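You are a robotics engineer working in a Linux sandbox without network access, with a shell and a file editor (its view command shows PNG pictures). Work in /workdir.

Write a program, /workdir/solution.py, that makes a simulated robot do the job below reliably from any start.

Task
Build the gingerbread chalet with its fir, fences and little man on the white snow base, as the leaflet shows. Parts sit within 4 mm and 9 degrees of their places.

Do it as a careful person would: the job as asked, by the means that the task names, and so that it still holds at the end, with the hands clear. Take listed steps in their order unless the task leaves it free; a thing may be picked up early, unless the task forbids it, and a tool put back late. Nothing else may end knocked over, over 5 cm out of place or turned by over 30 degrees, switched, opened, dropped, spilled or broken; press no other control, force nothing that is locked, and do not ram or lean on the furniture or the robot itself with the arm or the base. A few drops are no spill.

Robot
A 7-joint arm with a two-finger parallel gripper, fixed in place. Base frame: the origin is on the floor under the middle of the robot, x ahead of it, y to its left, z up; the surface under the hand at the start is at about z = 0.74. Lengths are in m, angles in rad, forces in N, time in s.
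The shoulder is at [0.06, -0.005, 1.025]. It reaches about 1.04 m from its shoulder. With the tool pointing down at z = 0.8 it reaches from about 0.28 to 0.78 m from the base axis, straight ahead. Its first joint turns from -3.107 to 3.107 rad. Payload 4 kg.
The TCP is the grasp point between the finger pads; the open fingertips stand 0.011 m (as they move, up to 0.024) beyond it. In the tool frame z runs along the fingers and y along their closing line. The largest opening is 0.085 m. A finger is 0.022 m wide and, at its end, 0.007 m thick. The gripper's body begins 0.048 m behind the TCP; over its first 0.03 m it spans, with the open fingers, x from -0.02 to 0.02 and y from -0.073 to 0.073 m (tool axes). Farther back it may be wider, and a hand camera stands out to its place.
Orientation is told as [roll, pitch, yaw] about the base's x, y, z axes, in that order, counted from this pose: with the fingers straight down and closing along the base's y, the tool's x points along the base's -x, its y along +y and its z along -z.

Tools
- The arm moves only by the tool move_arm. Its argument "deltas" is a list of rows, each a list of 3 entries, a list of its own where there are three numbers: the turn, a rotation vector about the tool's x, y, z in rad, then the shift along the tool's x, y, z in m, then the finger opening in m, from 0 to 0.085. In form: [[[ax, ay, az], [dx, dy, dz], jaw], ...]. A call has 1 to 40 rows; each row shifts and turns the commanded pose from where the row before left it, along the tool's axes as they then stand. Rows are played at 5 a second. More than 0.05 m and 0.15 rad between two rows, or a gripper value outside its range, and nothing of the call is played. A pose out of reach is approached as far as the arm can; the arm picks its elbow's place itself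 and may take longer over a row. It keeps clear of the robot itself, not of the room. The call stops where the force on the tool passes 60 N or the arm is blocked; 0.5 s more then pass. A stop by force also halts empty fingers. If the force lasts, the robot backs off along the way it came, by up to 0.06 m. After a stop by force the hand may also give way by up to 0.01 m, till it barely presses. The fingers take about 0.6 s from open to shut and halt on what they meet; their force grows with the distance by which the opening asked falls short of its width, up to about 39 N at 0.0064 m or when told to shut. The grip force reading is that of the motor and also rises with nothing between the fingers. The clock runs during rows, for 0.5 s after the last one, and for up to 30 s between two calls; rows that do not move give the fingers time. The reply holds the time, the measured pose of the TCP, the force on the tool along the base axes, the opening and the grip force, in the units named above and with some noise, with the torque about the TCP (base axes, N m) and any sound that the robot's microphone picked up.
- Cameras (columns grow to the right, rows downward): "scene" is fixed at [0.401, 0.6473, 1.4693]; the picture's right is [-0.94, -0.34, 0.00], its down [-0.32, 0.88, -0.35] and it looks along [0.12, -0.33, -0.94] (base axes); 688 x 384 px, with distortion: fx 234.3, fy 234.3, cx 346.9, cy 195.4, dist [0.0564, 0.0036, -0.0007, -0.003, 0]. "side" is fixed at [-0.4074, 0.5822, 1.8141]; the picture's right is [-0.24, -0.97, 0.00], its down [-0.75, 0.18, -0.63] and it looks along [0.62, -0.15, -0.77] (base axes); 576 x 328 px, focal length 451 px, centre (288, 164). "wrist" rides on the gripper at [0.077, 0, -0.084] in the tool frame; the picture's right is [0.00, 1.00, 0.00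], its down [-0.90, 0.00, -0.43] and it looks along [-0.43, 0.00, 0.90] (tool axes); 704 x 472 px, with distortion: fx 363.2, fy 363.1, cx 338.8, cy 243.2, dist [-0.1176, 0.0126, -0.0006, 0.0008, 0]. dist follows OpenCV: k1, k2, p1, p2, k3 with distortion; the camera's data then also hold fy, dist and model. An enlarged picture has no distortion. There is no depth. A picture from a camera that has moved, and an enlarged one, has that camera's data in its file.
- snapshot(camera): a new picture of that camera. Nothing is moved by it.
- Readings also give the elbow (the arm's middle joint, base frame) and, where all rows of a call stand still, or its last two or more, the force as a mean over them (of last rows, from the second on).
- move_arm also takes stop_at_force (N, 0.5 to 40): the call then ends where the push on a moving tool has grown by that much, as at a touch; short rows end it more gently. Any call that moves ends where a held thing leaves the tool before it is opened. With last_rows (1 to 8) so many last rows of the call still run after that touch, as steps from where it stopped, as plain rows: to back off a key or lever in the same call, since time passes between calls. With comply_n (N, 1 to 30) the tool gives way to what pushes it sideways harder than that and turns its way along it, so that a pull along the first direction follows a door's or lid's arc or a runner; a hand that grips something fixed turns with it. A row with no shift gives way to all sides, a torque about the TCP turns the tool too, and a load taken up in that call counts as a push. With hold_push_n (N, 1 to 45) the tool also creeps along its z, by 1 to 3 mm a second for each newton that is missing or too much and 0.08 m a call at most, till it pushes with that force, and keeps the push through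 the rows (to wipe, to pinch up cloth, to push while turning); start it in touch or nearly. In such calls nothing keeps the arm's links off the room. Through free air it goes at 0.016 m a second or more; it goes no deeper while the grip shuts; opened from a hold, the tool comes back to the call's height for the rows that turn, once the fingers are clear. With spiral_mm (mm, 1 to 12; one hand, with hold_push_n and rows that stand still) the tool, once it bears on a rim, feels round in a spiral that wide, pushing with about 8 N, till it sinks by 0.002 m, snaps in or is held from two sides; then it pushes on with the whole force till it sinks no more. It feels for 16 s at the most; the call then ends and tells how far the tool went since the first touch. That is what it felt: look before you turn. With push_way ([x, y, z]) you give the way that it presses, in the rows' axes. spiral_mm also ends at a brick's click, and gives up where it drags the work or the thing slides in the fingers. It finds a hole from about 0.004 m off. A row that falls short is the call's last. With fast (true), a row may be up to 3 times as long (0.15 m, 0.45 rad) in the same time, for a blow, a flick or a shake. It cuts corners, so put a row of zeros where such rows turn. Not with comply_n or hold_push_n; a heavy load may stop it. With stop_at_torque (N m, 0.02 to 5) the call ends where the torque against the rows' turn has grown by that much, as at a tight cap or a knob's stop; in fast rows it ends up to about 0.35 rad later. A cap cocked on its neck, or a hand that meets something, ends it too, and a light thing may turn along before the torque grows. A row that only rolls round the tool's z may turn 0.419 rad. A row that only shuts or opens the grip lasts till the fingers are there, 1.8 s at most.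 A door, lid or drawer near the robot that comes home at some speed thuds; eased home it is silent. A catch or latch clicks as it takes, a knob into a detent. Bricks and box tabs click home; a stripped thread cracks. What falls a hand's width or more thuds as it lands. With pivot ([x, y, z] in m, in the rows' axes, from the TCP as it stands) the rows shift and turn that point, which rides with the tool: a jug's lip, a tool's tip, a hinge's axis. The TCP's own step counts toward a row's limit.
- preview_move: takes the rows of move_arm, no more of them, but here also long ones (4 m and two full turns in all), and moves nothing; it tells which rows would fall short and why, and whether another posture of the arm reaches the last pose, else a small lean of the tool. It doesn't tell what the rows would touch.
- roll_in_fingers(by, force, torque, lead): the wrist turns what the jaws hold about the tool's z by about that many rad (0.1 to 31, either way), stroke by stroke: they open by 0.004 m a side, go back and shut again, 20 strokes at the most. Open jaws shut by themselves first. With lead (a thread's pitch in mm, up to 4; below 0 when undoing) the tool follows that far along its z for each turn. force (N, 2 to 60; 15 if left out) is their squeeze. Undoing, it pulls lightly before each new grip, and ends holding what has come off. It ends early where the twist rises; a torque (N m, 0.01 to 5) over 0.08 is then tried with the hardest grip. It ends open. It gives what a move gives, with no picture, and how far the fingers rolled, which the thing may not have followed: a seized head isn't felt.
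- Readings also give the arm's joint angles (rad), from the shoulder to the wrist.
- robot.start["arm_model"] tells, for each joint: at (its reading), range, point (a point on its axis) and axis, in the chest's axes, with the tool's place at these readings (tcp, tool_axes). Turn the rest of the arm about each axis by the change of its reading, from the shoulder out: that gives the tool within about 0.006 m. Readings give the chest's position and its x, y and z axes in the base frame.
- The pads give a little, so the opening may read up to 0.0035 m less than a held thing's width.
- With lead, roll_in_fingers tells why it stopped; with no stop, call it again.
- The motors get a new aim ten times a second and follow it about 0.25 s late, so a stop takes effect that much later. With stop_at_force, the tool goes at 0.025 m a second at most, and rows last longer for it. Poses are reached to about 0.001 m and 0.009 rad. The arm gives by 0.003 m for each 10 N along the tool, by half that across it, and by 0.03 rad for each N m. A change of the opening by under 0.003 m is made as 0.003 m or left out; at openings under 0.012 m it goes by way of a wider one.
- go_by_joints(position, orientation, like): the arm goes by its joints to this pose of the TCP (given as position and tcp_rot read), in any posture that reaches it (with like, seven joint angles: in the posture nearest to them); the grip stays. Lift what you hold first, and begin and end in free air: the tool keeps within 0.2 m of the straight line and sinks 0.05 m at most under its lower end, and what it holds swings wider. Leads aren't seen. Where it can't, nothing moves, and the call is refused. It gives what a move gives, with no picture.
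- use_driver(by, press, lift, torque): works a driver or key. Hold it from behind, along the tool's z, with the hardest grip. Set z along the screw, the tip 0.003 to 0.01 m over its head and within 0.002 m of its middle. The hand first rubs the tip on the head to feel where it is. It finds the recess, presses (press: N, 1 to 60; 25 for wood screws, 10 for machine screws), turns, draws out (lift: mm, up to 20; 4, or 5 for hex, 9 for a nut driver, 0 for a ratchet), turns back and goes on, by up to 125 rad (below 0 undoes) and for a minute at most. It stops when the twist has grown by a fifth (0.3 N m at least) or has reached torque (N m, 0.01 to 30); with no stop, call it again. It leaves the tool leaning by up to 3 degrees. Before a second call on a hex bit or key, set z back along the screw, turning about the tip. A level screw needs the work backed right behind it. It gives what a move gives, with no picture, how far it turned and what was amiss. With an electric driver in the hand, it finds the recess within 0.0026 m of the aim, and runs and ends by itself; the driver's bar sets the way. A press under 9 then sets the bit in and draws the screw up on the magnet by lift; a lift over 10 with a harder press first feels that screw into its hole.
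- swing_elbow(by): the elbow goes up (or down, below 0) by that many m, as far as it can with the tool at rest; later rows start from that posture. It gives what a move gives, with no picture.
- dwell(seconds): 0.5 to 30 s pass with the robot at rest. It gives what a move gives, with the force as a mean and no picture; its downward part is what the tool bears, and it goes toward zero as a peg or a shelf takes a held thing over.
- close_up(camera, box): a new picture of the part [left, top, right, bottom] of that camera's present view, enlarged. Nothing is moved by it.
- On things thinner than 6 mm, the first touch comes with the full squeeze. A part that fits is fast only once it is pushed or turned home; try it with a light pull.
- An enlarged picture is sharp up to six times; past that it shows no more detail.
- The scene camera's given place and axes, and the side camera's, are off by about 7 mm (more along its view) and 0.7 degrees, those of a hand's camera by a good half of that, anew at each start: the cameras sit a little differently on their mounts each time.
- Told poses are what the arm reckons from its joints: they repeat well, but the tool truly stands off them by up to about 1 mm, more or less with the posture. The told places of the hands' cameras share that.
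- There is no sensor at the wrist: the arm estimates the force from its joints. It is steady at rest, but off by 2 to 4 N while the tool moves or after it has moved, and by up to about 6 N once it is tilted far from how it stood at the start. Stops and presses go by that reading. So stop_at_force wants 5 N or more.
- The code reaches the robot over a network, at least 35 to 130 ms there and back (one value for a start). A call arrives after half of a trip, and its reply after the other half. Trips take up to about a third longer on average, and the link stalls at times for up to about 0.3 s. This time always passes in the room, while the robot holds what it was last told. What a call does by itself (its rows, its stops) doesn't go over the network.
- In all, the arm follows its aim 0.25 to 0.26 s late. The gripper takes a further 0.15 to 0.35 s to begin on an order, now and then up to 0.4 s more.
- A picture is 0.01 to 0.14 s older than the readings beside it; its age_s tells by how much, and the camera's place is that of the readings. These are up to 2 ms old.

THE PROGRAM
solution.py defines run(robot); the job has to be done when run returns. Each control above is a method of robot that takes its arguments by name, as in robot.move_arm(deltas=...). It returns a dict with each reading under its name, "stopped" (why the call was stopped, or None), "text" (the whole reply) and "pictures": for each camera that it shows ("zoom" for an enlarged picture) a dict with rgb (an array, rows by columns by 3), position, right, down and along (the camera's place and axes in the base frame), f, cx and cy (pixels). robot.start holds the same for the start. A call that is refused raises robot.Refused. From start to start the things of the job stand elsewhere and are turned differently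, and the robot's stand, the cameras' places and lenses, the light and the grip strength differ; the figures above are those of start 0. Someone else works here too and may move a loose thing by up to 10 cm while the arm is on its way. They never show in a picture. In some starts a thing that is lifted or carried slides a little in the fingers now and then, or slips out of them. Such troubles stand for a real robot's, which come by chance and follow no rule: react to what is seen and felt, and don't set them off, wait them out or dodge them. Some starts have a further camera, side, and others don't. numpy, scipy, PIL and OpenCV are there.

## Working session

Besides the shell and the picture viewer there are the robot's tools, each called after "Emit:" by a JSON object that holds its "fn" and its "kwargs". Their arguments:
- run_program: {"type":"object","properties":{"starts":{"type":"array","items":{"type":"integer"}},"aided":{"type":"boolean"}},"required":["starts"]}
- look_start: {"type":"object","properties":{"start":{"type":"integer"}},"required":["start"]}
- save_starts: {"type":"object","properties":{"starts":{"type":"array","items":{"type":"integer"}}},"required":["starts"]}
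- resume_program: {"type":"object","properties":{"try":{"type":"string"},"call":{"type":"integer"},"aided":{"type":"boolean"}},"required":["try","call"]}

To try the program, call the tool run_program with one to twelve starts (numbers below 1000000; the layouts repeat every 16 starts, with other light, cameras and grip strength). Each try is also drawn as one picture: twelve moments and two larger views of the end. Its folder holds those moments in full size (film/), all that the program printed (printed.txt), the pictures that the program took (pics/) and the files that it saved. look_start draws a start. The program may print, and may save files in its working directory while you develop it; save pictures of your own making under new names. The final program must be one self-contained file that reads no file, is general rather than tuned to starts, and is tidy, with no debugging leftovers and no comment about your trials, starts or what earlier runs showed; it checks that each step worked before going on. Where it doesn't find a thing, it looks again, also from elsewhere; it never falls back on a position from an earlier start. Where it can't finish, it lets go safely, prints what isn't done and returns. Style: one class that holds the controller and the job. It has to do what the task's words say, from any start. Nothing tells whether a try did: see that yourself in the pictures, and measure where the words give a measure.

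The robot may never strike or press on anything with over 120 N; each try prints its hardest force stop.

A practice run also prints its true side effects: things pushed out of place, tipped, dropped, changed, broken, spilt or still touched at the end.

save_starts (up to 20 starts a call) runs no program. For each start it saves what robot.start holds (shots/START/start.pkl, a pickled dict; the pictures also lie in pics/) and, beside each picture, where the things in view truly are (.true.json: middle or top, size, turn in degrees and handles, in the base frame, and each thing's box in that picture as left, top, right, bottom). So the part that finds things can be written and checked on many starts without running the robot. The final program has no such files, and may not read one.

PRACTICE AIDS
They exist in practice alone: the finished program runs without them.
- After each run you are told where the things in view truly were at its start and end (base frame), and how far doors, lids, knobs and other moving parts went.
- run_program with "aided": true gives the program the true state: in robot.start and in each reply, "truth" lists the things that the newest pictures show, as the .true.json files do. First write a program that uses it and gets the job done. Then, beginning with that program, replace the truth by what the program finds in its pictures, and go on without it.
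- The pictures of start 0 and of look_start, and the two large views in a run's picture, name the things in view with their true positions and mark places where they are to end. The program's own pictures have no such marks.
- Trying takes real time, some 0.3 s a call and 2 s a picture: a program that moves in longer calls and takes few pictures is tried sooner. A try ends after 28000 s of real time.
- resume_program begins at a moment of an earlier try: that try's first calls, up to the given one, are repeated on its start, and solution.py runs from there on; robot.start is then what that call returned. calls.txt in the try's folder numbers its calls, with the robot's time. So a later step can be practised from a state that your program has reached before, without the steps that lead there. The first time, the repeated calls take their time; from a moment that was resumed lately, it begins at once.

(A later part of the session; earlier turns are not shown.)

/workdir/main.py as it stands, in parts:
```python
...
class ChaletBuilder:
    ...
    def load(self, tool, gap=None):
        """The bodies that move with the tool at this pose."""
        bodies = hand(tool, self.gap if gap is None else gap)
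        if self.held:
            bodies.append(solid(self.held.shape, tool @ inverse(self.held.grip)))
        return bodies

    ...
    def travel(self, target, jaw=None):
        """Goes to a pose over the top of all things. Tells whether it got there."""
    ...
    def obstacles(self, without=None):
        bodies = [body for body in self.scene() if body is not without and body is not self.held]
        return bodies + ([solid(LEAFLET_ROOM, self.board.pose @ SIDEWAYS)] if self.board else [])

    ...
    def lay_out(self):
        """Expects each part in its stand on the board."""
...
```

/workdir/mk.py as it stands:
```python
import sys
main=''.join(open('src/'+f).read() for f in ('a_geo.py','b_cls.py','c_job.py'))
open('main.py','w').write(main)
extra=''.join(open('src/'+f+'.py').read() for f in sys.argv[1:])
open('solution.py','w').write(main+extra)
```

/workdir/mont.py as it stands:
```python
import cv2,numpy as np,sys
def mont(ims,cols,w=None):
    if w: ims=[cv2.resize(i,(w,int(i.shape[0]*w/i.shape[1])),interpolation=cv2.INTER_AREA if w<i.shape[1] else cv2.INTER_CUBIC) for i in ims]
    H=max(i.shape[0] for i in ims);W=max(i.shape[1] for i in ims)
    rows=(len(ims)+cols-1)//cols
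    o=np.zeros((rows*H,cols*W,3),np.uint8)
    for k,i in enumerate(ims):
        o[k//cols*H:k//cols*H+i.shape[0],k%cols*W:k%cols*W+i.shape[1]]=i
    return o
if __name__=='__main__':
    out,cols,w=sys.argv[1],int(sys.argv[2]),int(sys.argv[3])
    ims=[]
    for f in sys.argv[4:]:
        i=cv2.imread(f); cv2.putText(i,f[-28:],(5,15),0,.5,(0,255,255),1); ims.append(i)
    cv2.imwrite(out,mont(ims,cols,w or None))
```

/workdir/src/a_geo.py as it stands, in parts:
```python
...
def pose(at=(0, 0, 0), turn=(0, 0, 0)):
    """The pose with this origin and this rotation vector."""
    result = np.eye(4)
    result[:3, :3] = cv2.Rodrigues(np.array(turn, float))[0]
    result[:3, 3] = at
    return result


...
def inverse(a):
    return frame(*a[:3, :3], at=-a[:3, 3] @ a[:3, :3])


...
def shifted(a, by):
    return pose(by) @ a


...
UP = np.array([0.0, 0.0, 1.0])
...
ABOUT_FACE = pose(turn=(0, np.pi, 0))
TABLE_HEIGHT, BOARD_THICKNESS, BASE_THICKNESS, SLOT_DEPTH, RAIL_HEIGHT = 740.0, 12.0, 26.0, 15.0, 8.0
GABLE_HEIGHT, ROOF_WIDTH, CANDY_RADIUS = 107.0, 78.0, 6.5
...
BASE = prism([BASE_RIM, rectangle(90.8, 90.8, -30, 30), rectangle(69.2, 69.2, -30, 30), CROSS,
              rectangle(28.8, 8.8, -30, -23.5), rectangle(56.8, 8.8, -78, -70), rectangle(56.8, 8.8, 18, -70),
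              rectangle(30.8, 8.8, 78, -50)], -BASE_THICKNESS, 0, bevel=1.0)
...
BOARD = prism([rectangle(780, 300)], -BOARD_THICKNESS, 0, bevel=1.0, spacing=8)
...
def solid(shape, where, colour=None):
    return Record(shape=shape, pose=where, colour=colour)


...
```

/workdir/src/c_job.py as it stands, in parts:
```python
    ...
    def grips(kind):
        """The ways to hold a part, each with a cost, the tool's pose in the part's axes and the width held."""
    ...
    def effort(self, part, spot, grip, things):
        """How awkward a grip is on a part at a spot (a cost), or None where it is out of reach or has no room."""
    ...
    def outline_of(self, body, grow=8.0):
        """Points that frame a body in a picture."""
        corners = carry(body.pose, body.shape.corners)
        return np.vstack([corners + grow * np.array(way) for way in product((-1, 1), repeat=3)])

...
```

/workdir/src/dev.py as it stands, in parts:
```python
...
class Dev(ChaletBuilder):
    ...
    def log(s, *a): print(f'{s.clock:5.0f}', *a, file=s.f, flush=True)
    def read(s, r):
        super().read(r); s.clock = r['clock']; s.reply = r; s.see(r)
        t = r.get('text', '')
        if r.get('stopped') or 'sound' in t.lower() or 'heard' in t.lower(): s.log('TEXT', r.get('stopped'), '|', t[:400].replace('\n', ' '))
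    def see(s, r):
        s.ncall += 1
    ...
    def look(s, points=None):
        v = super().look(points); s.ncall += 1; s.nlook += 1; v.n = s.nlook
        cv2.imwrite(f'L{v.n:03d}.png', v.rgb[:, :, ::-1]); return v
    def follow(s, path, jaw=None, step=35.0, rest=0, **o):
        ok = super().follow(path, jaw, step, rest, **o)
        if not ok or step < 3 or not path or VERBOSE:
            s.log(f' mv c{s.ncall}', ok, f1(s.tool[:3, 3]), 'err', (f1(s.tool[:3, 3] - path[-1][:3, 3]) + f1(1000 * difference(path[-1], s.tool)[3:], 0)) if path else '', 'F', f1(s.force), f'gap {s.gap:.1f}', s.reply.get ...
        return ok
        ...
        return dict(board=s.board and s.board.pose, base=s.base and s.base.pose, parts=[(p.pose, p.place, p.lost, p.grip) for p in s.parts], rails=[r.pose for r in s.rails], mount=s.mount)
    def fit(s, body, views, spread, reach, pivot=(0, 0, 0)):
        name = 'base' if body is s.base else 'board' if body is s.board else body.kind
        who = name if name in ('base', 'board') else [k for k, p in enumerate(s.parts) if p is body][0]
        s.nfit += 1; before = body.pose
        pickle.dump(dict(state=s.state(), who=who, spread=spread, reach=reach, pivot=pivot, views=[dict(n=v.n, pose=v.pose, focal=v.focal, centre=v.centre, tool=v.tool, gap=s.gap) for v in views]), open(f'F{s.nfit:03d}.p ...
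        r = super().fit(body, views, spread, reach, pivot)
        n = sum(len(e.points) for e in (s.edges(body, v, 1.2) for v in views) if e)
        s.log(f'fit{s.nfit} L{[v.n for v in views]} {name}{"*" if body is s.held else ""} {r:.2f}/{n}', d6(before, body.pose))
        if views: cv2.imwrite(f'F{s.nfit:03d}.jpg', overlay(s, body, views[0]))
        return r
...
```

Emit:
{"fn": "run_program", "kwargs": {"starts": [0]}}

```text
start 0: the program ran to its end; ended at 733 s after 541 calls; force stops 0; side effects: chalet wall broken; chalet gable broken; chalet wall broken; chalet fir low broken; chalet fir high broken; picture: runs/010_start0/film.png
truly, at the start (base frame, m): snow base middle [0.442, 0.343, 0.765], turned -45.0 degrees; gingerbread gable middle [0.322, 0.506, 0.805], turned -45.0 degrees; gingerbread wall middle [0.244, 0.428, 0.781], turned -45.0 degrees; gingerbread roof middle [0.223, 0.576, 0.791], turned -45.0 degrees; white chocolate fence middle [0.619, 0.095, 0.772], turned -45.0 degrees; gingerbread gable middle [0.361, 0.544, 0.805], turned -45.0 degrees; gingerbread wall middle [0.283, 0.467, 0.781], turned -45.0 degrees; gingerbread roof middle [0.265, 0.619, 0.791], turned -45.0 degrees; white chocolate fence middle [0.658, 0.134, 0.772], turned -45.0 degrees; candy stick middle [0.173, 0.527, 0.766], turned -116.0 degrees; chocolate door middle [0.697, 0.173, 0.779], turned -45.0 degrees; fir half with a split top middle [0.594, 0.233, 0.79], turned -45.0 degrees; fir half with a split foot middle [0.633, 0.272, 0.799], turned -45.0 degrees; gingerbread man middle [0.534, 0.173, 0.787], turned -45.0 degrees; chalet board middle [0.435, 0.336, 0.752], turned -45.0 degrees
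truly, at the end (base frame, m): snow base middle [0.442, 0.343, 0.765], turned -45.0 degrees; gingerbread gable middle [0.414, 0.358, 0.819], turned -45.0 degrees; gingerbread wall middle [0.468, 0.36, 0.795], turned -135.0 degrees; gingerbread roof middle [0.49, 0.352, 0.812], turned 45.0 degrees; white chocolate fence middle [0.337, 0.348, 0.786], turned -45.0 degrees; gingerbread gable middle [0.468, 0.413, 0.819], turned -45.0 degrees; gingerbread wall middle [0.412, 0.416, 0.795], turned -135.0 degrees; gingerbread roof middle [0.419, 0.407, 0.847], turned -135.0 degrees; white chocolate fence middle [0.405, 0.281, 0.786], turned -45.0 degrees; candy stick middle [0.173, 0.527, 0.766], turned -139.0 degrees; chocolate door middle [0.404, 0.348, 0.793], turned -45.0 degrees; fir half with a split top middle [10.435, 21.388, -59.962], turned -45.0 degrees; fir half with a split foot middle [11.141, 22.095, -59.953], turned -45.0 degrees; gingerbread man middle [0.46, 0.252, 0.801], turned -45.0 degrees; chalet board middle [0.435, 0.336, 0.752], turned -45.0 degrees; chalet leaflet middle [0.624, 0.587, 0.873], turned -51.0 degrees
```

```bash
cd /workdir/runs/010_start0; cut -c1-200 log.txt | head -150
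```

```text
   12 fit1 L[1] base 0.99/584 [-0.62 -0.49 -7.81][-0 -0 -15]
   19 fit2 L[2] base 0.92/914 [1.04 -1.88 3.31][0 -6 0]
   24 fit3 L[3] base 0.87/1017 [-3.04 0.22 0.04][3 6 -2]
   29 fit4 L[4] base 0.82/978 [1.94 -1.67 0.01][1 7 -1]
   34 fit5 L[5] base 0.91/943 [0.29 3.39 0.04][5 -4 4]
   42 fit6 L[6] base 0.92/955 [-1.50 -1.03 -0.20][-14 6 -2]
   46 fit7 L[7] base 0.90/991 [3.57 -0.55 -0.09][-1 -7 -1]
   46 mount [-1.28 -0.21 -5.03][-4 4 4] base [442.2 343.1 778.3]
   60 fit8 L[8, 9] board 0.98/265 [-0.94 -0.19 -0.81][-0 0 -1]
   60 PICK c38 gable [0 87 0] [0.00 -1.00 0.00] [-1.00 0.00 0.00] cost 0.01 True real 47
   66 fit9 L[10] gable 0.91/106 [1.61 -0.04 0.19][3 1 -0]
   72  mv c45 True [323.3 504.9 838.6] err  F [0.8 0.3 -1.7] gap 7.6 38.8 {}
   74 PUT c46 gable
   82 fit10 L[11] base 0.96/554 [0.02 -0.30 -0.31][-0 0 -0]
   82 fit11 L[11] gable* 0.58/107 [-0.14 0.09 1.27][-4 3 -4]
   83 fit12 L[12] base 0.97/520 [-0.16 0.51 0.02][-0 0 2]
   83 fit13 L[12] gable* 0.48/110 [-0.39 -0.09 -0.43][8 1 -3]
   88  settle 6 [0.3 0.2 1.5] [-3 0 -3]
   90 TEXT stopped in row 5: the force on the tool changed by as much as was asked; the commanded pose now lies on the row's line, as far along as the tool got | clock: 89.8 position: [0.4161, 0.3586,
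   90  mv c59 False [416.1 358.6 868.7] err [2.0 0.6 20.0][0 0 -5] F [0.8 0.2 -0.3] gap 7.6 38.7 {'stop_at_force': 7}
   93  settle 4 [-0.1 0.1 -0.1] [-1 0 3]
   95 TEXT stopped in row 7: the force on the tool changed by as much as was asked; the commanded pose now lies on the row's line, as far along as the tool got | clock: 94.9 position: [0.4162, 0.3584,
   95  mv c64 False [416.2 358.4 868.6] err [-1.1 0.2 19.9][1 0 3] F [0.7 0.6 0.2] gap 7.6 39.5 {'stop_at_force': 7}
  100  settle 6 [-0.2 0.6 -0.1] [-1 0 3]
  102 TEXT stopped in row 7: the force on the tool changed by as much as was asked; the commanded pose now lies on the row's line, as far along as the tool got | clock: 101.5 position: [0.4158, 0.3585
  102  mv c71 False [415.8 358.5 868.6] err [-0.0 0.1 19.9][0 0 3] F [1.7 -0.3 -1.2] gap 7.6 38.7 {'stop_at_force': 7}
  106  settle 6 [0.1 0.2 -0.1] [-1 -4 -4]
  108 TEXT stopped in row 7: the force on the tool changed by as much as was asked; the commanded pose now lies on the row's line, as far along as the tool got | clock: 108.1 position: [0.4154, 0.3586
  108  mv c78 False [415.4 358.6 868.7] err [0.6 -0.4 20.0][0 0 -5] F [1.6 -0.4 -0.9] gap 7.6 38.8 {'stop_at_force': 7}
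  110  settle 2 [0.1 0.1 0.1] [1 0 3]
  112 TEXT stopped in row 6: the force on the tool changed by as much as was asked; the commanded pose now lies on the row's line, as far along as the tool got | clock: 111.5 position: [0.4161, 0.3589
  112  mv c81 False [416.1 358.9 868.6] err [-0.3 0.1 19.9][0 2 4] F [2.2 0.3 -0.2] gap 7.6 39.0 {'stop_at_force': 7}
  116  settle 6 [-0.2 0.2 -0.1] [-3 7 -5]
  118 TEXT stopped in row 7: the force on the tool changed by as much as was asked; the commanded pose now lies on the row's line, as far along as the tool got | clock: 118.2 position: [0.417, 0.3576,
  118  mv c88 False [417.0 357.6 868.6] err [-1.8 1.7 19.9][-3 5 -5] F [-1.8 1.7 -1.7] gap 7.6 39.0 {'stop_at_force': 7}
  123  settle 6 [-0.7 -0.2 -0.2] [4 -12 3]
  125 TEXT stopped in row 7: the force on the tool changed by as much as was asked; the commanded pose now lies on the row's line, as far along as the tool got | clock: 124.7 position: [0.4149, 0.3582
  125  mv c95 False [414.9 358.2 868.9] err [2.0 -1.2 20.2][4 -7 0] F [0.2 0.1 -1.7] gap 7.6 38.6 {'stop_at_force': 7}
  129  settle 6 [0.1 0.3 -1.0] [2 2 0]
  131 TEXT stopped in row 7: the force on the tool changed by as much as was asked; the commanded pose now lies on the row's line, as far along as the tool got | clock: 131.2 position: [0.4164, 0.3586
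  131  mv c102 False [416.4 358.6 868.4] err [-0.8 0.1 19.7][1 0 2] F [0.0 0.2 -1.0] gap 7.6 39.0 {'stop_at_force': 7}
  136  settle 6 [-0.3 -0.1 0.1] [2 -5 0]
  138 TEXT stopped in row 7: the force on the tool changed by as much as was asked; the commanded pose now lies on the row's line, as far along as the tool got | clock: 137.8 position: [0.4161, 0.3591
  138  mv c109 False [416.1 359.1 868.5] err [0.8 -0.8 19.8][1 -2 0] F [1.3 -0.1 0.0] gap 7.6 39.1 {'stop_at_force': 7}
  143  settle 6 [-0.2 0.2 0.2] [0 2 0]
  145 TEXT stopped in row 7: the force on the tool changed by as much as was asked; the commanded pose now lies on the row's line, as far along as the tool got | clock: 144.6 position: [0.4156, 0.358,
  145  mv c116 False [415.6 358.0 868.5] err [-0.4 0.5 19.8][-1 -1 0] F [0.7 -0.8 -1.0] gap 7.6 39.1 {'stop_at_force': 7}
  145  settle 1 [-0.1 -0.1 -0.2] [-3 0 0]
  147 TEXT stopped in row 7: the force on the tool changed by as much as was asked; the commanded pose now lies on the row's line, as far along as the tool got | clock: 147.3 position: [0.4164, 0.3585
  147  mv c118 False [416.4 358.5 868.4] err [-0.0 0.2 19.7][-3 -1 0] F [-0.5 0.4 -2.3] gap 7.6 39.0 {'stop_at_force': 7}
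  152  settle 6 [-0.0 -0.2 0.3] [0 2 0]
  154 TEXT stopped in row 7: the force on the tool changed by as much as was asked; the commanded pose now lies on the row's line, as far along as the tool got | clock: 153.8 position: [0.4156, 0.3586
  154  mv c125 False [415.6 358.6 868.4] err [0.5 -0.5 19.7][-3 0 0] F [1.4 -0.5 -1.4] gap 7.6 39.1 {'stop_at_force': 7}
  155  mv c126 True [415.5 358.6 868.5] err  F [0.0 -0.3 -2.0] gap 19.1 0.1 {}
  157 fit14 L[13] gable 0.51/114 [-0.08 -0.42 0.03][-0 -1 -2]
  157 PUT -> True
  157 PICK c128 gable [0 87 0] [0.00 -1.00 0.00] [-1.00 0.00 0.00] cost 0.01 True real 178
  161 fit15 L[14] gable 0.90/106 [1.69 -0.15 -0.20][3 2 0]
  166  mv c135 True [361.0 544.3 838.4] err  F [1.4 1.3 0.3] gap 6.9 38.5 {}
  168 PUT c136 gable
  176 fit16 L[15] base 0.95/390 [0.13 -0.11 0.13][-0 -0 -3]
  176 fit17 L[15] gable* 0.50/109 [-0.59 -0.02 -0.85][-5 -6 -6]
  177 fit18 L[16] base 0.97/320 [-0.03 0.06 -0.24][-0 -0 -2]
  177 fit19 L[16] gable* 0.50/110 [0.29 -0.05 0.33][-6 -0 2]
  180  settle 2 [0.2 -0.1 -0.7] [1 1 1]
  183 TEXT stopped in row 16: the force on the tool changed by as much as was asked; the commanded pose now lies on the row's line, as far along as the tool got | clock: 183.4 position: [0.4694, 0.413
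  183  mv c145 False [469.4 413.1 852.6] err [-0.0 0.6 4.1][1 2 1] F [0.9 0.4 -1.5] gap 6.0 37.6 {'stop_at_force': 7}
  185  settle 2 [0.2 -0.2 0.2] [1 2 1]
  187 TEXT stopped in row 6: the force on the tool changed by as much as was asked; the commanded pose now lies on the row's line, as far along as the tool got | clock: 186.8 position: [0.4697, 0.4133
  187  mv c148 False [469.7 413.3 852.6] err [-0.1 -0.1 4.1][-0 2 1] F [1.7 0.0 -0.5] gap 6.0 37.8 {'stop_at_force': 7}
  191  settle 6 [0.3 0.4 0.0] [5 -6 1]
  193  mv c155 False [470.4 413.1 852.5] err [0.6 0.1 4.0][5 1 -1] F [0.2 -2.7 4.4] gap 6.0 37.9 {'stop_at_force': 7}
  194  settle 1 [0.2 0.2 -2.3] [-6 -1 1]
  196 TEXT stopped in row 6: the force on the tool changed by as much as was asked; the commanded pose now lies on the row's line, as far along as the tool got | clock: 195.8 position: [0.4689, 0.4127
  196  mv c157 False [468.9 412.7 852.5] err [-0.0 -0.2 4.0][-8 1 -1] F [1.6 -0.1 -1.2] gap 6.0 37.8 {'stop_at_force': 7}
  200  settle 6 [0.8 0.7 -0.3] [5 -4 -1]
  203 TEXT stopped in row 6: the force on the tool changed by as much as was asked; the commanded pose now lies on the row's line, as far along as the tool got | clock: 202.6 position: [0.4696, 0.4133
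  203  mv c164 False [469.6 413.3 852.6] err [-0.9 0.5 4.1][3 -3 -1] F [0.3 1.7 -2.1] gap 6.0 37.2 {'stop_at_force': 7}
  207  settle 6 [0.7 0.8 -0.2] [3 -4 -1]
  209 TEXT stopped in row 6: the force on the tool changed by as much as was asked; the commanded pose now lies on the row's line, as far along as the tool got | clock: 209.2 position: [0.47, 0.4142, 
  209  mv c171 False [470.0 414.2 852.6] err [0.3 -0.4 4.1][5 -3 -1] F [1.0 0.0 0.0] gap 6.0 37.3 {'stop_at_force': 7}
  211  settle 2 [0.1 -0.2 -0.3] [3 -1 1]
  213 TEXT stopped in row 6: the force on the tool changed by as much as was asked; the commanded pose now lies on the row's line, as far along as the tool got | clock: 212.9 position: [0.4695, 0.4135
  213  mv c174 False [469.5 413.5 852.3] err [0.8 0.2 3.8][1 -1 1] F [-0.1 -1.2 -0.9] gap 6.0 37.4 {'stop_at_force': 7}
  214  mv c175 True [468.5 413.1 852.5] err  F [-0.3 -0.7 -1.5] gap 18.9 0.0 {}
  216 fit20 L[17] gable 0.48/108 [0.01 0.09 -0.26][-0 10 -2]
  216 PUT -> True
  216 PICK c177 wall [0 53 0] [0.00 -1.00 0.00] [-1.00 0.00 0.00] cost 0.01 True real 252
  223 fit21 L[18] wall 0.74/132 [1.11 0.02 1.19][-16 7 0]
  228  mv c184 True [281.7 466.6 803.9] err  F [0.6 -0.9 -1.0] gap 6.4 37.5 {}
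  230 PUT c185 wall
  236 fit22 L[19] base 0.96/465 [-0.41 -0.15 0.42][-1 -1 5]
  236 fit23 L[19] wall* 0.61/75 [-0.10 -0.04 -1.36][5 -1 -1]
  238 fit24 L[20] base 0.95/435 [-0.14 0.10 -0.15][-1 -0 -0]
  238 fit25 L[20] wall* 0.55/78 [0.08 -0.65 -0.12][1 2 0]
  241  settle 4 [0.0 0.2 0.4] [-4 0 -1]
  256 TEXT stopped in row 27: the force on the tool changed by as much as was asked; the commanded pose now lies on the row's line, as far along as the tool got | clock: 256.0 position: [0.413, 0.4163
  256  mv c197 False [413.0 416.3 817.8] err [-1.3 -0.6 3.2][-4 0 -1] F [0.0 0.0 -0.5] gap 6.0 37.5 {'stop_at_force': 7}
  257  mv c198 True [413.0 416.3 817.8] err  F [0.1 0.3 -0.9] gap 18.9 0.0 {}
  259 fit26 L[21] wall 0.67/49 [-0.00 -0.00 -0.02][-1 3 -0]
  259 PUT -> True
  259 PICK c200 wall [0 53 0] [0.00 -1.00 0.00] [-1.00 0.00 0.00] cost 0.01 True real 295
  268 fit27 L[22] wall 0.85/133 [1.28 -0.00 1.10][-14 4 0]
  274  mv c207 True [243.2 427.5 804.9] err  F [-0.2 0.6 -0.8] gap 6.0 37.6 {}
  275 PUT c208 wall
  284 fit28 L[23] base 0.89/452 [0.26 0.24 0.34][0 0 -1]
  284 fit29 L[23] wall* 0.49/76 [-0.18 -0.38 -1.61][2 1 -2]
  285 fit30 L[24] base 0.89/451 [-0.02 -0.10 0.00][-0 -0 -0]
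  285 fit31 L[24] wall* 0.50/76 [0.15 -0.30 -0.14][0 3 1]
  290  settle 6 [-0.4 0.2 -0.0] [2 -3 1]
  305 TEXT stopped in row 27: the force on the tool changed by as much as was asked; the commanded pose now lies on the row's line, as far along as the tool got | clock: 305.1 position: [0.469, 0.3604
  305  mv c222 False [469.0 360.4 818.7] err [-0.8 0.4 2.7][2 4 1] F [2.0 -0.4 -0.8] gap 4.8 36.3 {'stop_at_force': 7}
  306  mv c223 True [468.6 360.8 818.7] err  F [1.5 0.3 -1.0] gap 18.9 0.1 {}
  308 fit32 L[25] wall 0.67/46 [0.00 -0.08 0.61][14 -1 -0]
  308 PUT -> True
  308 PICK c225 door [0 55 11] [0.00 -0.98 -0.17] [0.00 0.17 -0.98] cost 1.12 True real 351
  317 fit33 L[26] door 0.64/64 [0.47 -0.05 -0.42][-4 -12 0]
  322  mv c232 True [688.6 166.3 805.2] err  F [0.9 0.1 -3.1] gap 27.6 39.0 {}
  324 PUT c233 door
  334 fit34 L[27] base 0.90/114 [0.28 0.30 0.11][-0 0 1]
  334 fit35 L[27] door* 1.00/14 [-0.32 -0.63 -1.08][1 1 -1]
  335 fit36 L[28] base 0.95/83 [0.05 -0.27 0.03][-0 0 2]
  335 fit37 L[28] door* 0.00/0 [0.00 0.00 0.00][0 0 0]
  340  settle 6 [-0.6 -0.1 0.3] [1 -6 -2]
  344 TEXT stopped in row 16: the force on the tool changed by as much as was asked; the commanded pose now lies on the row's line, as far along as the tool got | clock: 343.7 position: [0.3961, 0.340
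  344  mv c246 False [396.1 340.4 821.2] err [-0.4 1.2 4.6][0 -2 -0] F [1.8 1.0 -1.0] gap 27.6 38.8 {'stop_at_force': 7}
  348  settle 6 [0.3 0.0 -0.1] [-2 1 2]
  350 TEXT stopped in row 6: the force on the tool changed by as much as was asked; the commanded pose now lies on the row's line, as far along as the tool got | clock: 350.0 position: [0.3953, 0.3395
  350  mv c253 False [395.3 339.5 821.2] err [0.5 0.0 4.6][-0 8 2] F [2.9 2.1 -1.5] gap 27.6 38.8 {'stop_at_force': 7}
  355  settle 6 [0.1 -0.4 -0.1] [0 -7 -6]
  357 TEXT stopped in row 6: the force on the tool changed by as much as was asked; the commanded pose now lies on the row's line, as far along as the tool got | clock: 356.6 position: [0.3961, 0.339,
  357  mv c260 False [396.1 339.0 821.4] err [-0.4 -1.0 4.8][-1 -6 -6] F [1.2 1.3 -1.3] gap 27.6 39.2 {'stop_at_force': 7}
  361  settle 6 [-0.6 -0.1 -0.2] [6 -3 3]
  363 TEXT stopped in row 7: the force on the tool changed by as much as was asked; the commanded pose now lies on the row's line, as far along as the tool got | clock: 363.2 position: [0.3964, 0.3396
  363  mv c267 False [396.4 339.6 821.4] err [-0.1 -0.1 4.8][6 -3 3] F [2.0 0.5 0.2] gap 27.6 39.4 {'stop_at_force': 7}
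  365  settle 2 [0.2 0.0 -0.6] [-4 -3 1]
  367 TEXT stopped in row 7: the force on the tool changed by as much as was asked; the commanded pose now lies on the row's line, as far along as the tool got | clock: 366.9 position: [0.3948, 0.3394
  367  mv c270 False [394.8 339.4 821.4] err [0.3 -0.2 4.8][-6 6 1] F [2.5 -0.1 -1.7] gap 27.6 38.4 {'stop_at_force': 7}
  372  settle 6 [0.3 0.3 -0.4] [-0 -15 3]
  373 TEXT stopped in row 6: the force on the tool changed by as much as was asked; the commanded pose now lies on the row's line, as far along as the tool got | clock: 373.4 position: [0.3978, 0.3399
  373  mv c277 False [397.8 339.9 821.5] err [-0.9 -1.1 4.9][-0 -8 3] F [0.2 -1.0 -2.0] gap 27.6 38.7 {'stop_at_force': 7}
  378  settle 6 [-0.1 0.5 -0.1] [4 12 -3]
  380 TEXT stopped in row 7: the force on the tool changed by as much as was asked; the commanded pose now lies on the row's line, as far along as the tool got | clock: 380.3 position: [0.3962, 0.3384
  380  mv c284 False [396.2 338.4 821.1] err [1.0 3.1 4.5][7 12 -3] F [2.6 2.8 -1.2] gap 27.6 38.8 {'stop_at_force': 7}
  385  settle 6 [0.2 0.3 -0.2] [-4 -10 1]
  387 TEXT stopped in row 6: the force on the tool changed by as much as was asked; the commanded pose now lies on the row's line, as far along as the tool got | clock: 386.9 position: [0.3958, 0.3398
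  387  mv c291 False [395.8 339.8 821.2] err [-0.7 -2.1 4.6][-4 -10 3] F [1.6 -0.4 -0.8] gap 27.6 38.9 {'stop_at_force': 7}
  388  settle 2 [-0.0 -0.0 0.5] [2 1 -2]
  390 TEXT stopped in row 6: the force on the tool changed by as much as was asked; the commanded pose now lies on the row's line, as far along as the tool got | clock: 390.3 position: [0.3954, 0.3394
  390  mv c294 False [395.4 339.4 821.3] err [-0.3 -0.2 4.7][2 1 -2] F [2.0 -1.0 -0.7] gap 27.6 38.5 {'stop_at_force': 7}
```

View /workdir/runs/010_start0/film.png

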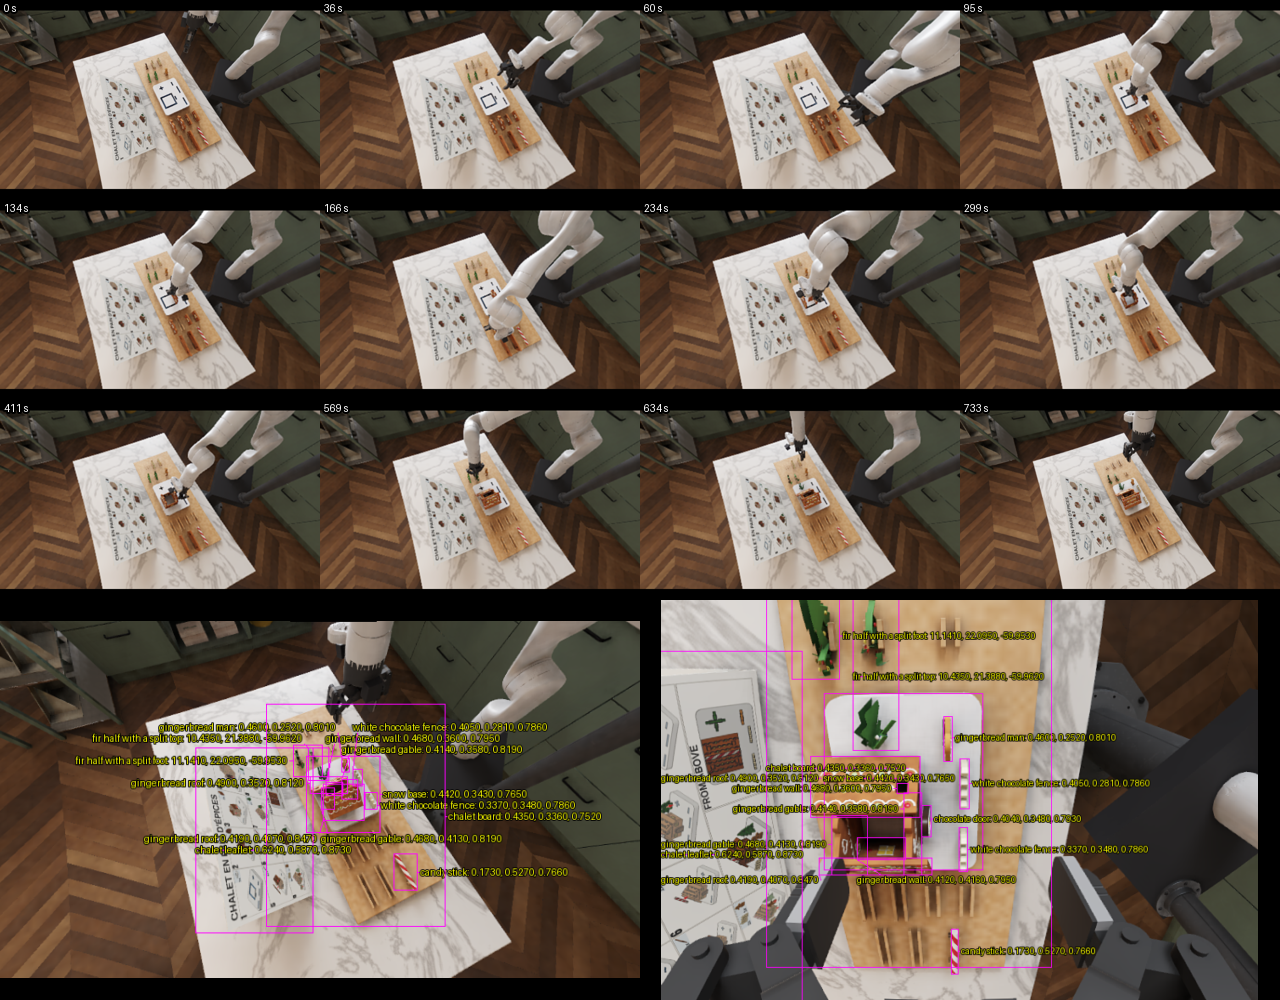

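```bash
cd /workdir/runs/010_start0; tail -n +151 log.txt | grep -v "settle\|TEXT stopped in row .*changed by as much" | cut -c1-170 | awk '/stop_at_force/{n++; if(n>2) next} /PUT c/{n=0} {print}' | grep -v " base " | head -90; grep -i "sound\|crack" calls.txt | head -5; head -c 900 calls.txt
```

```text
  397  mv c301 False [395.4 339.7 821.2] err [0.1 0.3 4.6][2 1 -2] F [1.4 0.2 -1.7] gap 27.6 38.7 {'stop_at_force': 7}
  403  mv c308 False [395.4 339.7 821.3] err [0.2 0.1 4.7][-1 -1 7] F [0.7 0.5 0.2] gap 27.6 38.7 {'stop_at_force': 7}
  411  mv c316 True [396.3 339.3 821.3] err  F [1.5 0.6 -1.6] gap 37.3 0.0 {}
  412 fit38 L[29] door 0.00/0 [0.00 0.00 0.00][0 0 0]
  412 PUT -> True
  412 PICK c318 roof [0 79 0] [0.00 -1.00 0.00] [1.00 0.00 -0.00] cost 0.01 True real 496
  424 fit39 L[30] roof 0.85/124 [1.25 -0.05 0.04][0 4 0]
  429  mv c325 True [223.0 576.0 830.2] err  F [0.2 0.4 -1.6] gap 6.0 37.2 {}
  430 PUT c326 roof
  440 fit41 L[31] roof* 0.62/66 [-0.91 -0.09 -1.06][-0 -2 -7]
  442 fit43 L[32] roof* 0.62/66 [-0.14 0.00 0.04][-0 -1 -1]
  449  mv c339 False [450.6 378.4 880.8] err [5.2 -4.0 7.5][-7 -3 1] F [3.2 1.6 0.1] gap 5.5 37.1 {'stop_at_force': 7}
  455  mv c346 False [450.7 377.4 881.6] err [5.4 -6.6 8.3][1 7 4] F [2.2 -0.5 -0.3] gap 5.5 37.1 {'stop_at_force': 7}
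  512  mv c403 True [450.1 376.8 880.8] err  F [1.4 0.9 0.6] gap 16.8 0.1 {}
  514 fit44 L[33] roof 0.51/90 [-0.02 0.00 1.23][19 -3 0]
  514 PUT -> True
  514 PICK c405 roof [67 48 0] [-0.42 -0.91 0.00] [0.91 -0.42 0.00] cost 1.42 True real 630
  524 fit45 L[34] roof 0.57/198 [0.29 -0.17 -0.40][11 1 -0]
  530  mv c412 True [311.0 572.3 800.2] err  F [-0.6 0.5 0.8] gap 6.4 38.3 {}
  531 PUT c413 roof
  540 fit47 L[35] roof* 0.57/28 [-0.19 0.22 -0.32][3 -0 -2]
  542 fit49 L[36] roof* 0.59/29 [-0.00 0.03 0.05][0 0 -0]
  550  mv c426 True [377.3 356.3 852.1] err [-0.7 -0.1 0.5][-6 5 2] F [-0.4 -1.4 1.0] gap 6.0 38.2 {'stop_at_force': 7}
  551  mv c427 True [377.5 356.2 851.2] err  F [-0.2 -0.9 -1.5] gap 16.8 0.0 {}
  552 fit50 L[37] roof 0.63/114 [-0.03 0.46 0.10][-0 -0 1]
  552 PUT -> True
  552 PICK c429 lower_fir [0 63 0] [0.00 -1.00 0.00] [1.00 0.00 -0.00] cost 0.08 True real 681
  564 fit51 L[38] lower_fir 0.93/88 [0.08 -0.03 -0.03][-1 1 0]
  569 TEXT None | clock: 569.1 position: [0.5934, 0.2342, 0.8121] tcp_rot: [0.007, -0.005, 2.358] ft_force: [0.4, -0.6, -1.2] mean force: [0.36, -0.61, -1.16] wrist_torqu
  569  mv c436 True [593.4 234.2 812.1] err  F [0.4 -0.6 -1.2] gap 10.3 38.9 {}
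  571 PUT c437 lower_fir
  572 fit53 L[39] lower_fir* 0.23/44 [-0.93 0.24 -0.35][1 1 -5]
  574 fit55 L[40] lower_fir* 0.20/49 [-0.09 -0.05 -0.59][2 1 -1]
  582  mv c448 True [522.3 312.5 819.9] err [-0.4 0.0 -2.2][0 -8 0] F [0.0 0.7 -1.3] gap 10.3 38.6 {'stop_at_force': 7}
  584  mv c449 True [522.4 312.5 820.0] err  F [-0.1 0.8 -0.9] gap 17.3 0.1 {}
  585 fit56 L[41] lower_fir 0.07/95 [0.01 0.03 0.11][8 0 -0]
  585 PUT -> True
  585 PICK c451 upper_fir [0 106 0] [0.00 -1.00 0.00] [1.00 0.00 -0.00] cost 0.11 True real 714
  587 fit57 L[42] upper_fir 0.94/80 [-0.25 0.02 -0.36][-0 3 -0]
  592 TEXT None | clock: 592.3 position: [0.6322, 0.2728, 0.854] tcp_rot: [0.007, -0.005, 2.358] ft_force: [1.3, -0.8, -1.7] mean force: [1.25, -0.74, -1.64] wrist_torque
  592  mv c456 True [632.2 272.8 854.0] err  F [1.3 -0.8 -1.7] gap 6.0 37.3 {}
  594 PUT c457 upper_fir
  601 fit59 L[43] upper_fir* 0.11/37 [1.45 -0.10 -0.00][0 0 9]
  602 fit61 L[44] upper_fir* 0.08/37 [0.61 -0.10 -0.00][0 0 4]
  622  mv c471 True [521.0 311.8 861.0] err [-1.2 -1.0 -3.4][4 -3 0] F [-1.5 1.2 -1.0] gap 6.0 37.1 {'stop_at_force': 7}
  623  mv c472 True [521.0 311.8 861.0] err  F [-1.5 1.2 -0.7] gap 16.8 0.1 {}
  624 fit62 L[45] upper_fir 0.20/44 [-0.11 -0.25 -0.08][-1 0 1]
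  624 PUT -> True
  624 PICK c474 fence [0 40 0] [0.00 -1.00 0.00] [0.00 0.00 -1.00] cost 0.30 True real 761
  634  mv c477 False [617.4 95.3 842.1] err [-0.6 -0.7 -4.6][7 -5 -1] F [0.1 -0.4 -1.3] gap 84.9 0.1 {'stop_at_force': 25}
  634 PICK c477 fence [0 40 0] [0.00 -1.00 0.00] [0.00 0.00 -1.00] cost 0.30 True real 767
  635 fit63 L[46] fence 0.67/94 [1.08 -0.10 0.53][-4 2 -0]
  641  mv c482 True [618.2 94.4 791.5] err  F [0.5 2.4 -1.7] gap 54.7 38.8 {}
  642 PUT c483 fence
  652 fit65 L[47] fence* 0.48/95 [-0.59 -0.27 -0.13][15 -3 -3]
  654 fit67 L[48] fence* 0.40/88 [0.25 0.12 -0.61][11 0 -0]
  662  mv c496 False [337.0 347.9 806.1] err [-0.9 -1.1 3.9][-5 2 -6] F [-1.0 -0.2 0.1] gap 54.7 38.6 {'stop_at_force': 7}
  663  mv c497 True [337.0 348.0 806.0] err  F [-1.0 0.0 -0.3] gap 64.9 0.0 {}
  665 fit68 L[49] fence 0.66/88 [-0.06 0.84 1.32][19 -5 -9]
  665 PUT -> True
  665 PICK c499 fence [0 40 0] [0.00 -1.00 0.00] [0.00 0.00 -1.00] cost 0.30 True real 806
  674 fit69 L[50] fence 0.75/94 [0.94 -0.14 0.34][-6 1 -0]
  679  mv c506 True [657.0 133.3 790.3] err  F [-0.7 0.7 -0.7] gap 54.7 39.0 {}
  681 PUT c507 fence
  691 fit71 L[51] fence* 0.47/94 [0.81 -0.63 0.02][1 0 3]
  692 fit73 L[52] fence* 0.45/84 [0.18 -0.05 -0.46][7 2 -1]
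  700  mv c519 False [403.8 280.8 804.5] err [0.4 -0.4 2.7][3 -2 2] F [-0.2 -0.5 -0.5] gap 54.7 38.6 {'stop_at_force': 7}
  701  mv c520 True [403.8 280.8 804.5] err  F [-0.3 -0.3 -1.2] gap 64.9 0.0 {}
  702 fit74 L[53] fence 0.60/90 [0.25 1.72 0.00][11 -2 3]
  702 PUT -> True
  702 PICK c522 man [0 59 0] [0.00 -1.00 0.00] [1.00 0.00 -0.00] cost 0.01 True real 851
  712 fit75 L[54] man 0.61/69 [0.29 -0.02 -1.23][15 -1 0]
  718  mv c529 True [533.1 174.0 810.3] err  F [-0.3 0.0 -1.9] gap 5.5 37.4 {}
  719 PUT c530 man
  721 fit77 L[55] man* 0.46/35 [1.03 0.14 -0.72][3 1 11]
  722 fit79 L[56] man* 0.51/35 [0.44 0.21 0.12][-1 0 6]
  727  mv c536 False [460.3 252.4 824.5] err [-0.5 -0.0 3.8][3 -3 2] F [0.0 -0.8 -0.3] gap 5.3 36.8 {'stop_at_force': 7}
  728  mv c537 True [460.3 252.4 824.5] err  F [0.2 -0.3 -0.7] gap 16.8 0.0 {}
  730 fit80 L[57] man 0.54/54 [-0.15 0.14 0.08][-1 1 1]
  730 PUT -> True
  733 END real 889
1 1.3 s move_arm
2 3.5 s go_by_joints
3 5.4 s move_arm
4 10.9 s move_arm
5 11.7 s move_arm
6 11.8 s close_up
7 14.0 s move_arm
8 18.1 s move_arm
9 19.4 s move_arm
10 19.5 s close_up
11 20.7 s move_arm
12 22.9 s move_arm
13 24.0 s move_arm
14 24.1 s close_up
15 25.3 s move_arm
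16 28.3 s move_arm
17 29.4 s move_arm
18 29.5 s close_up
19 30.7 s move_arm
20 33.5 s move_arm
21 34.3 s move_arm
22 34.3 s close_up
23 35.6 s move_arm
24 40.6 s move_arm
25 41.8 s move_arm
26 41.8 s close_up
27 43.1 s move_arm
28 45.4 s move_arm
29 46.5 s move_arm
30 46.6 s close_up
31 47.9 s move_arm
32 53.3 s move_arm
33 54.0 s move_arm
34 54.1 s close_up
35 54.9 s move_arm
36 59.5 s move_arm
37 60.3 s move_arm
38 60.3 s close_up
39 61.9 s move_arm
40 65.3 s move_arm
41 66.5 s move_arm
42 66.6 s close_up
43 67.8 s move_arm
44 70.6 s move_arm
45 72.0 s move_arm
46 73.6 s move_arm
47 75.2 s move_arm
48 77.5 s move_
```

```bash
cd /workdir/runs/010_start0; grep "TEXT None" log.txt | cut -c200-; grep -c TEXT log.txt; grep TEXT log.txt | grep -v "changed by as much" | cut -c1-150; cd /workdir; python3 mont.py v/a.png 3 600 runs/010_start0/F0{09,10,11,13,21,23,35,41,47,53,65,77}.jpg
```

```text
ap: 0.0103 finger_force: 38.9 joint angles: [0.483, 0.874, 0.141, 1.283, -0.131, 1.002, -1.103] elbow: [0.349, 0.1448, 1.2939] joints allow a turn about the tool's z of: [2.443, -4.887] chest position: [-0.0002, -0.0001
ap: 0.006 finger_force: 37.3 joint angles: [0.508, 0.944, 0.159, 0.981, -0.138, 1.234, -1.15] elbow: [0.3609, 0.1608, 1.2707] joints allow a turn about the tool's z of: [2.269, -4.712] chest position: [-0.0002, -0.0001,
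49
  569 TEXT None | clock: 569.1 position: [0.5934, 0.2342, 0.8121] tcp_rot: [0.007, -0.005, 2.358] ft_force: [0.4, -0.6, -1.2] mean force: [0.36, -0.61
  592 TEXT None | clock: 592.3 position: [0.6322, 0.2728, 0.854] tcp_rot: [0.007, -0.005, 2.358] ft_force: [1.3, -0.8, -1.7] mean force: [1.25, -0.74,
```

View /workdir/v/a.png

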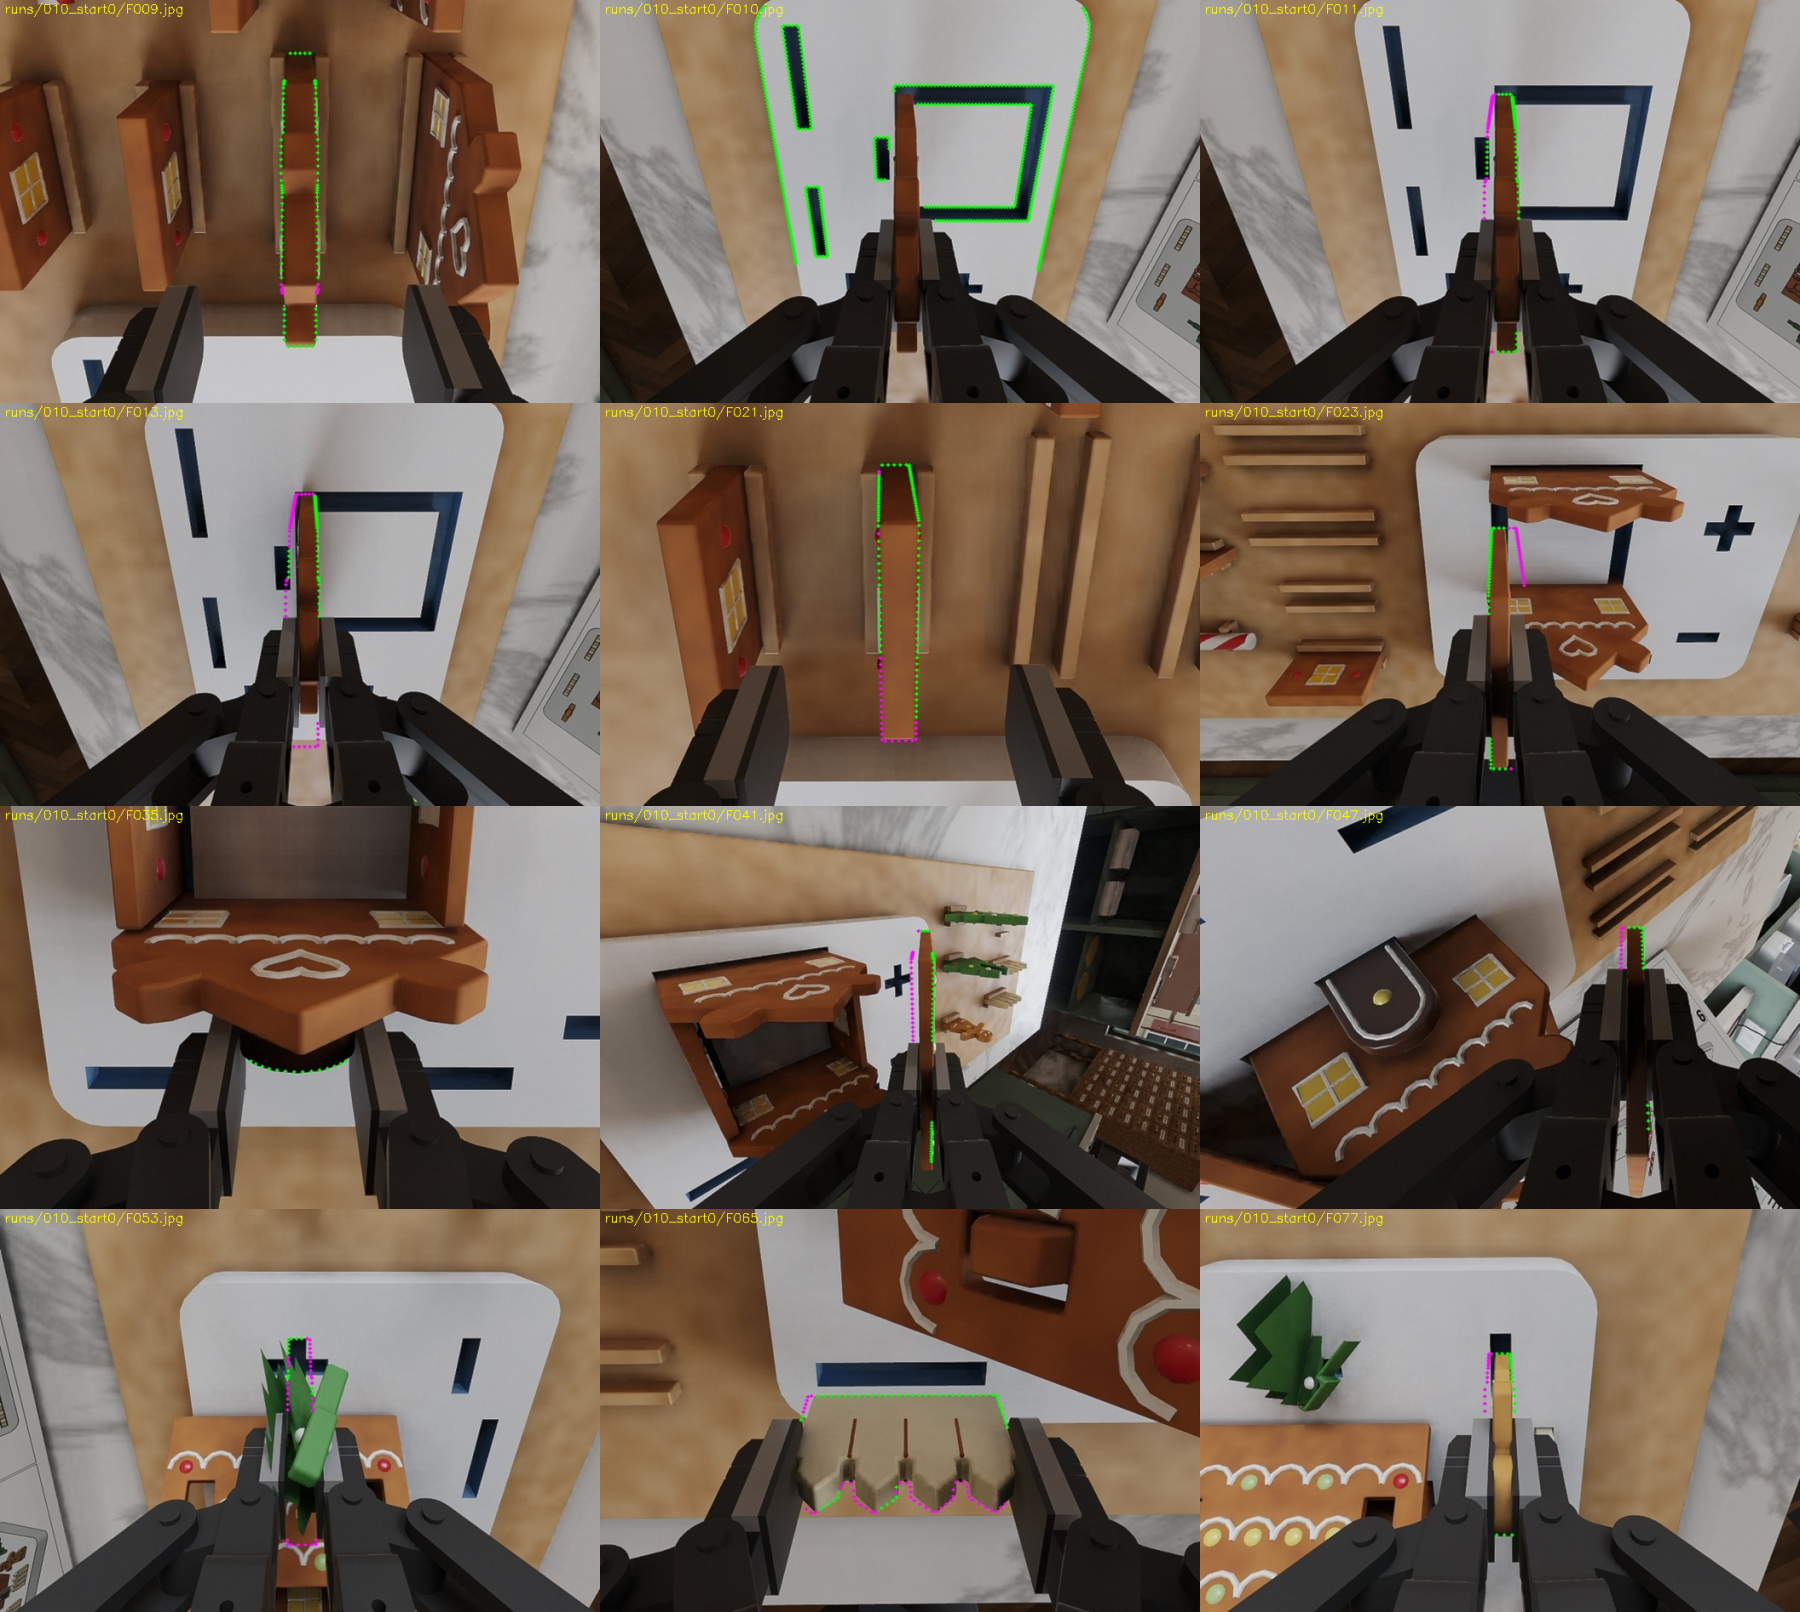

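```bash
cd /workdir; python3 - <<'E'
s=open('src/dev.py').read()
s=s.replace("or 'sound' in t.lower() or 'heard' in t.lower(): s.log('TEXT', r.get('stopped'), '|', t[:400].replace('\\n', ' '))",
 "and 'as much as was asked' not in r['stopped'] or r.get('sound') or 'sound' in t.lower() or 'heard' in t.lower(): s.log('TEXT', r.get('stopped'), '|', r.get('sound'), [l for l in t.split('\\n') if 'sound' in l.lower() or 'heard' in l.lower()])")
s=s.replace("    def fit(s, body","""    def restore(s, path):
        st = pickle.load(open(path, 'rb'))['state']; s.mount = st['mount']
        s.board = solid(BOARD, st['board'], 'board'); s.base = solid(BASE, st['base'], 'snow'); s.lay_out()
        for p, (a, b, c, d) in zip(s.parts, st['parts']): p.pose, p.place, p.lost, p.grip = a, b, c, d
    def fit(s, body""")
open('src/dev.py','w').write(s)
s=open('src/a_geo.py').read()
s=s.replace("26.0, 15.0, 8.0","26.0, 12.0, 8.0")
open('src/a_geo.py','w').write(s)
E
cat > src/exp1.py <<'E'

def run(robot):
    c = Dev(robot); c.restore('/workdir/runs/010_start0/F009.pk'); P = c.parts
    tests = {0: (0, .3, .6), 1: (1., 1.5), 2: (.6, 1.), 3: (2., 2.5), 5: (.5, 1), 8: (0, .5, 1.), 9: (.5, 1.5), 10: (.5, 1.), 4: (.3, 1.), 12: (.5, 1, 2), 7: (.5, 1)}
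    for k, ds in tests.items():
        part = P[k]; things = c.obstacles(part)
        g = [g for g in sorted(c.grips(part.kind), key=lambda g: g.cost)[:30] if c.effort(part, Record(pose=part.pose, place=None), g, things) is not None]
        if not g: c.log('no grip', part.kind); continue
        g = g[0]; take = part.pose @ g.tool
        c.travel(take @ pose((0, 0, -55)), g.width + 14); c.follow([take], step=15)
        for d in ds:
            c.follow([], g.width - d, rest=1); a = (c.gap, c.reply['finger_force'])
            c.follow([shifted(take, 20 * UP)], step=7, rest=10); b = (c.gap, c.reply['finger_force'], c.stopped)
            part.pose = c.tool @ inverse(g.tool); v = c.look(c.outline_of(part, 4))
            c.follow([shifted(take, -2 * UP)], step=3, rest=2); e = (round(c.gap, 1), c.reply['finger_force'], c.force[2], round(c.tool[2, 3] - take[2, 3], 1))
            c.follow([take]); part.pose = part.stand
            c.follow([], g.width + 14, rest=1)
            c.log('GRIP', part.kind, g.width, d, 'L', v.n, np.round(a, 1), b, e)
        c.follow([take @ pose((0, 0, -55))], step=20); c.look(c.outline_of(part))
E
python3 mk.py dev exp1
```

```text
(no output)
```

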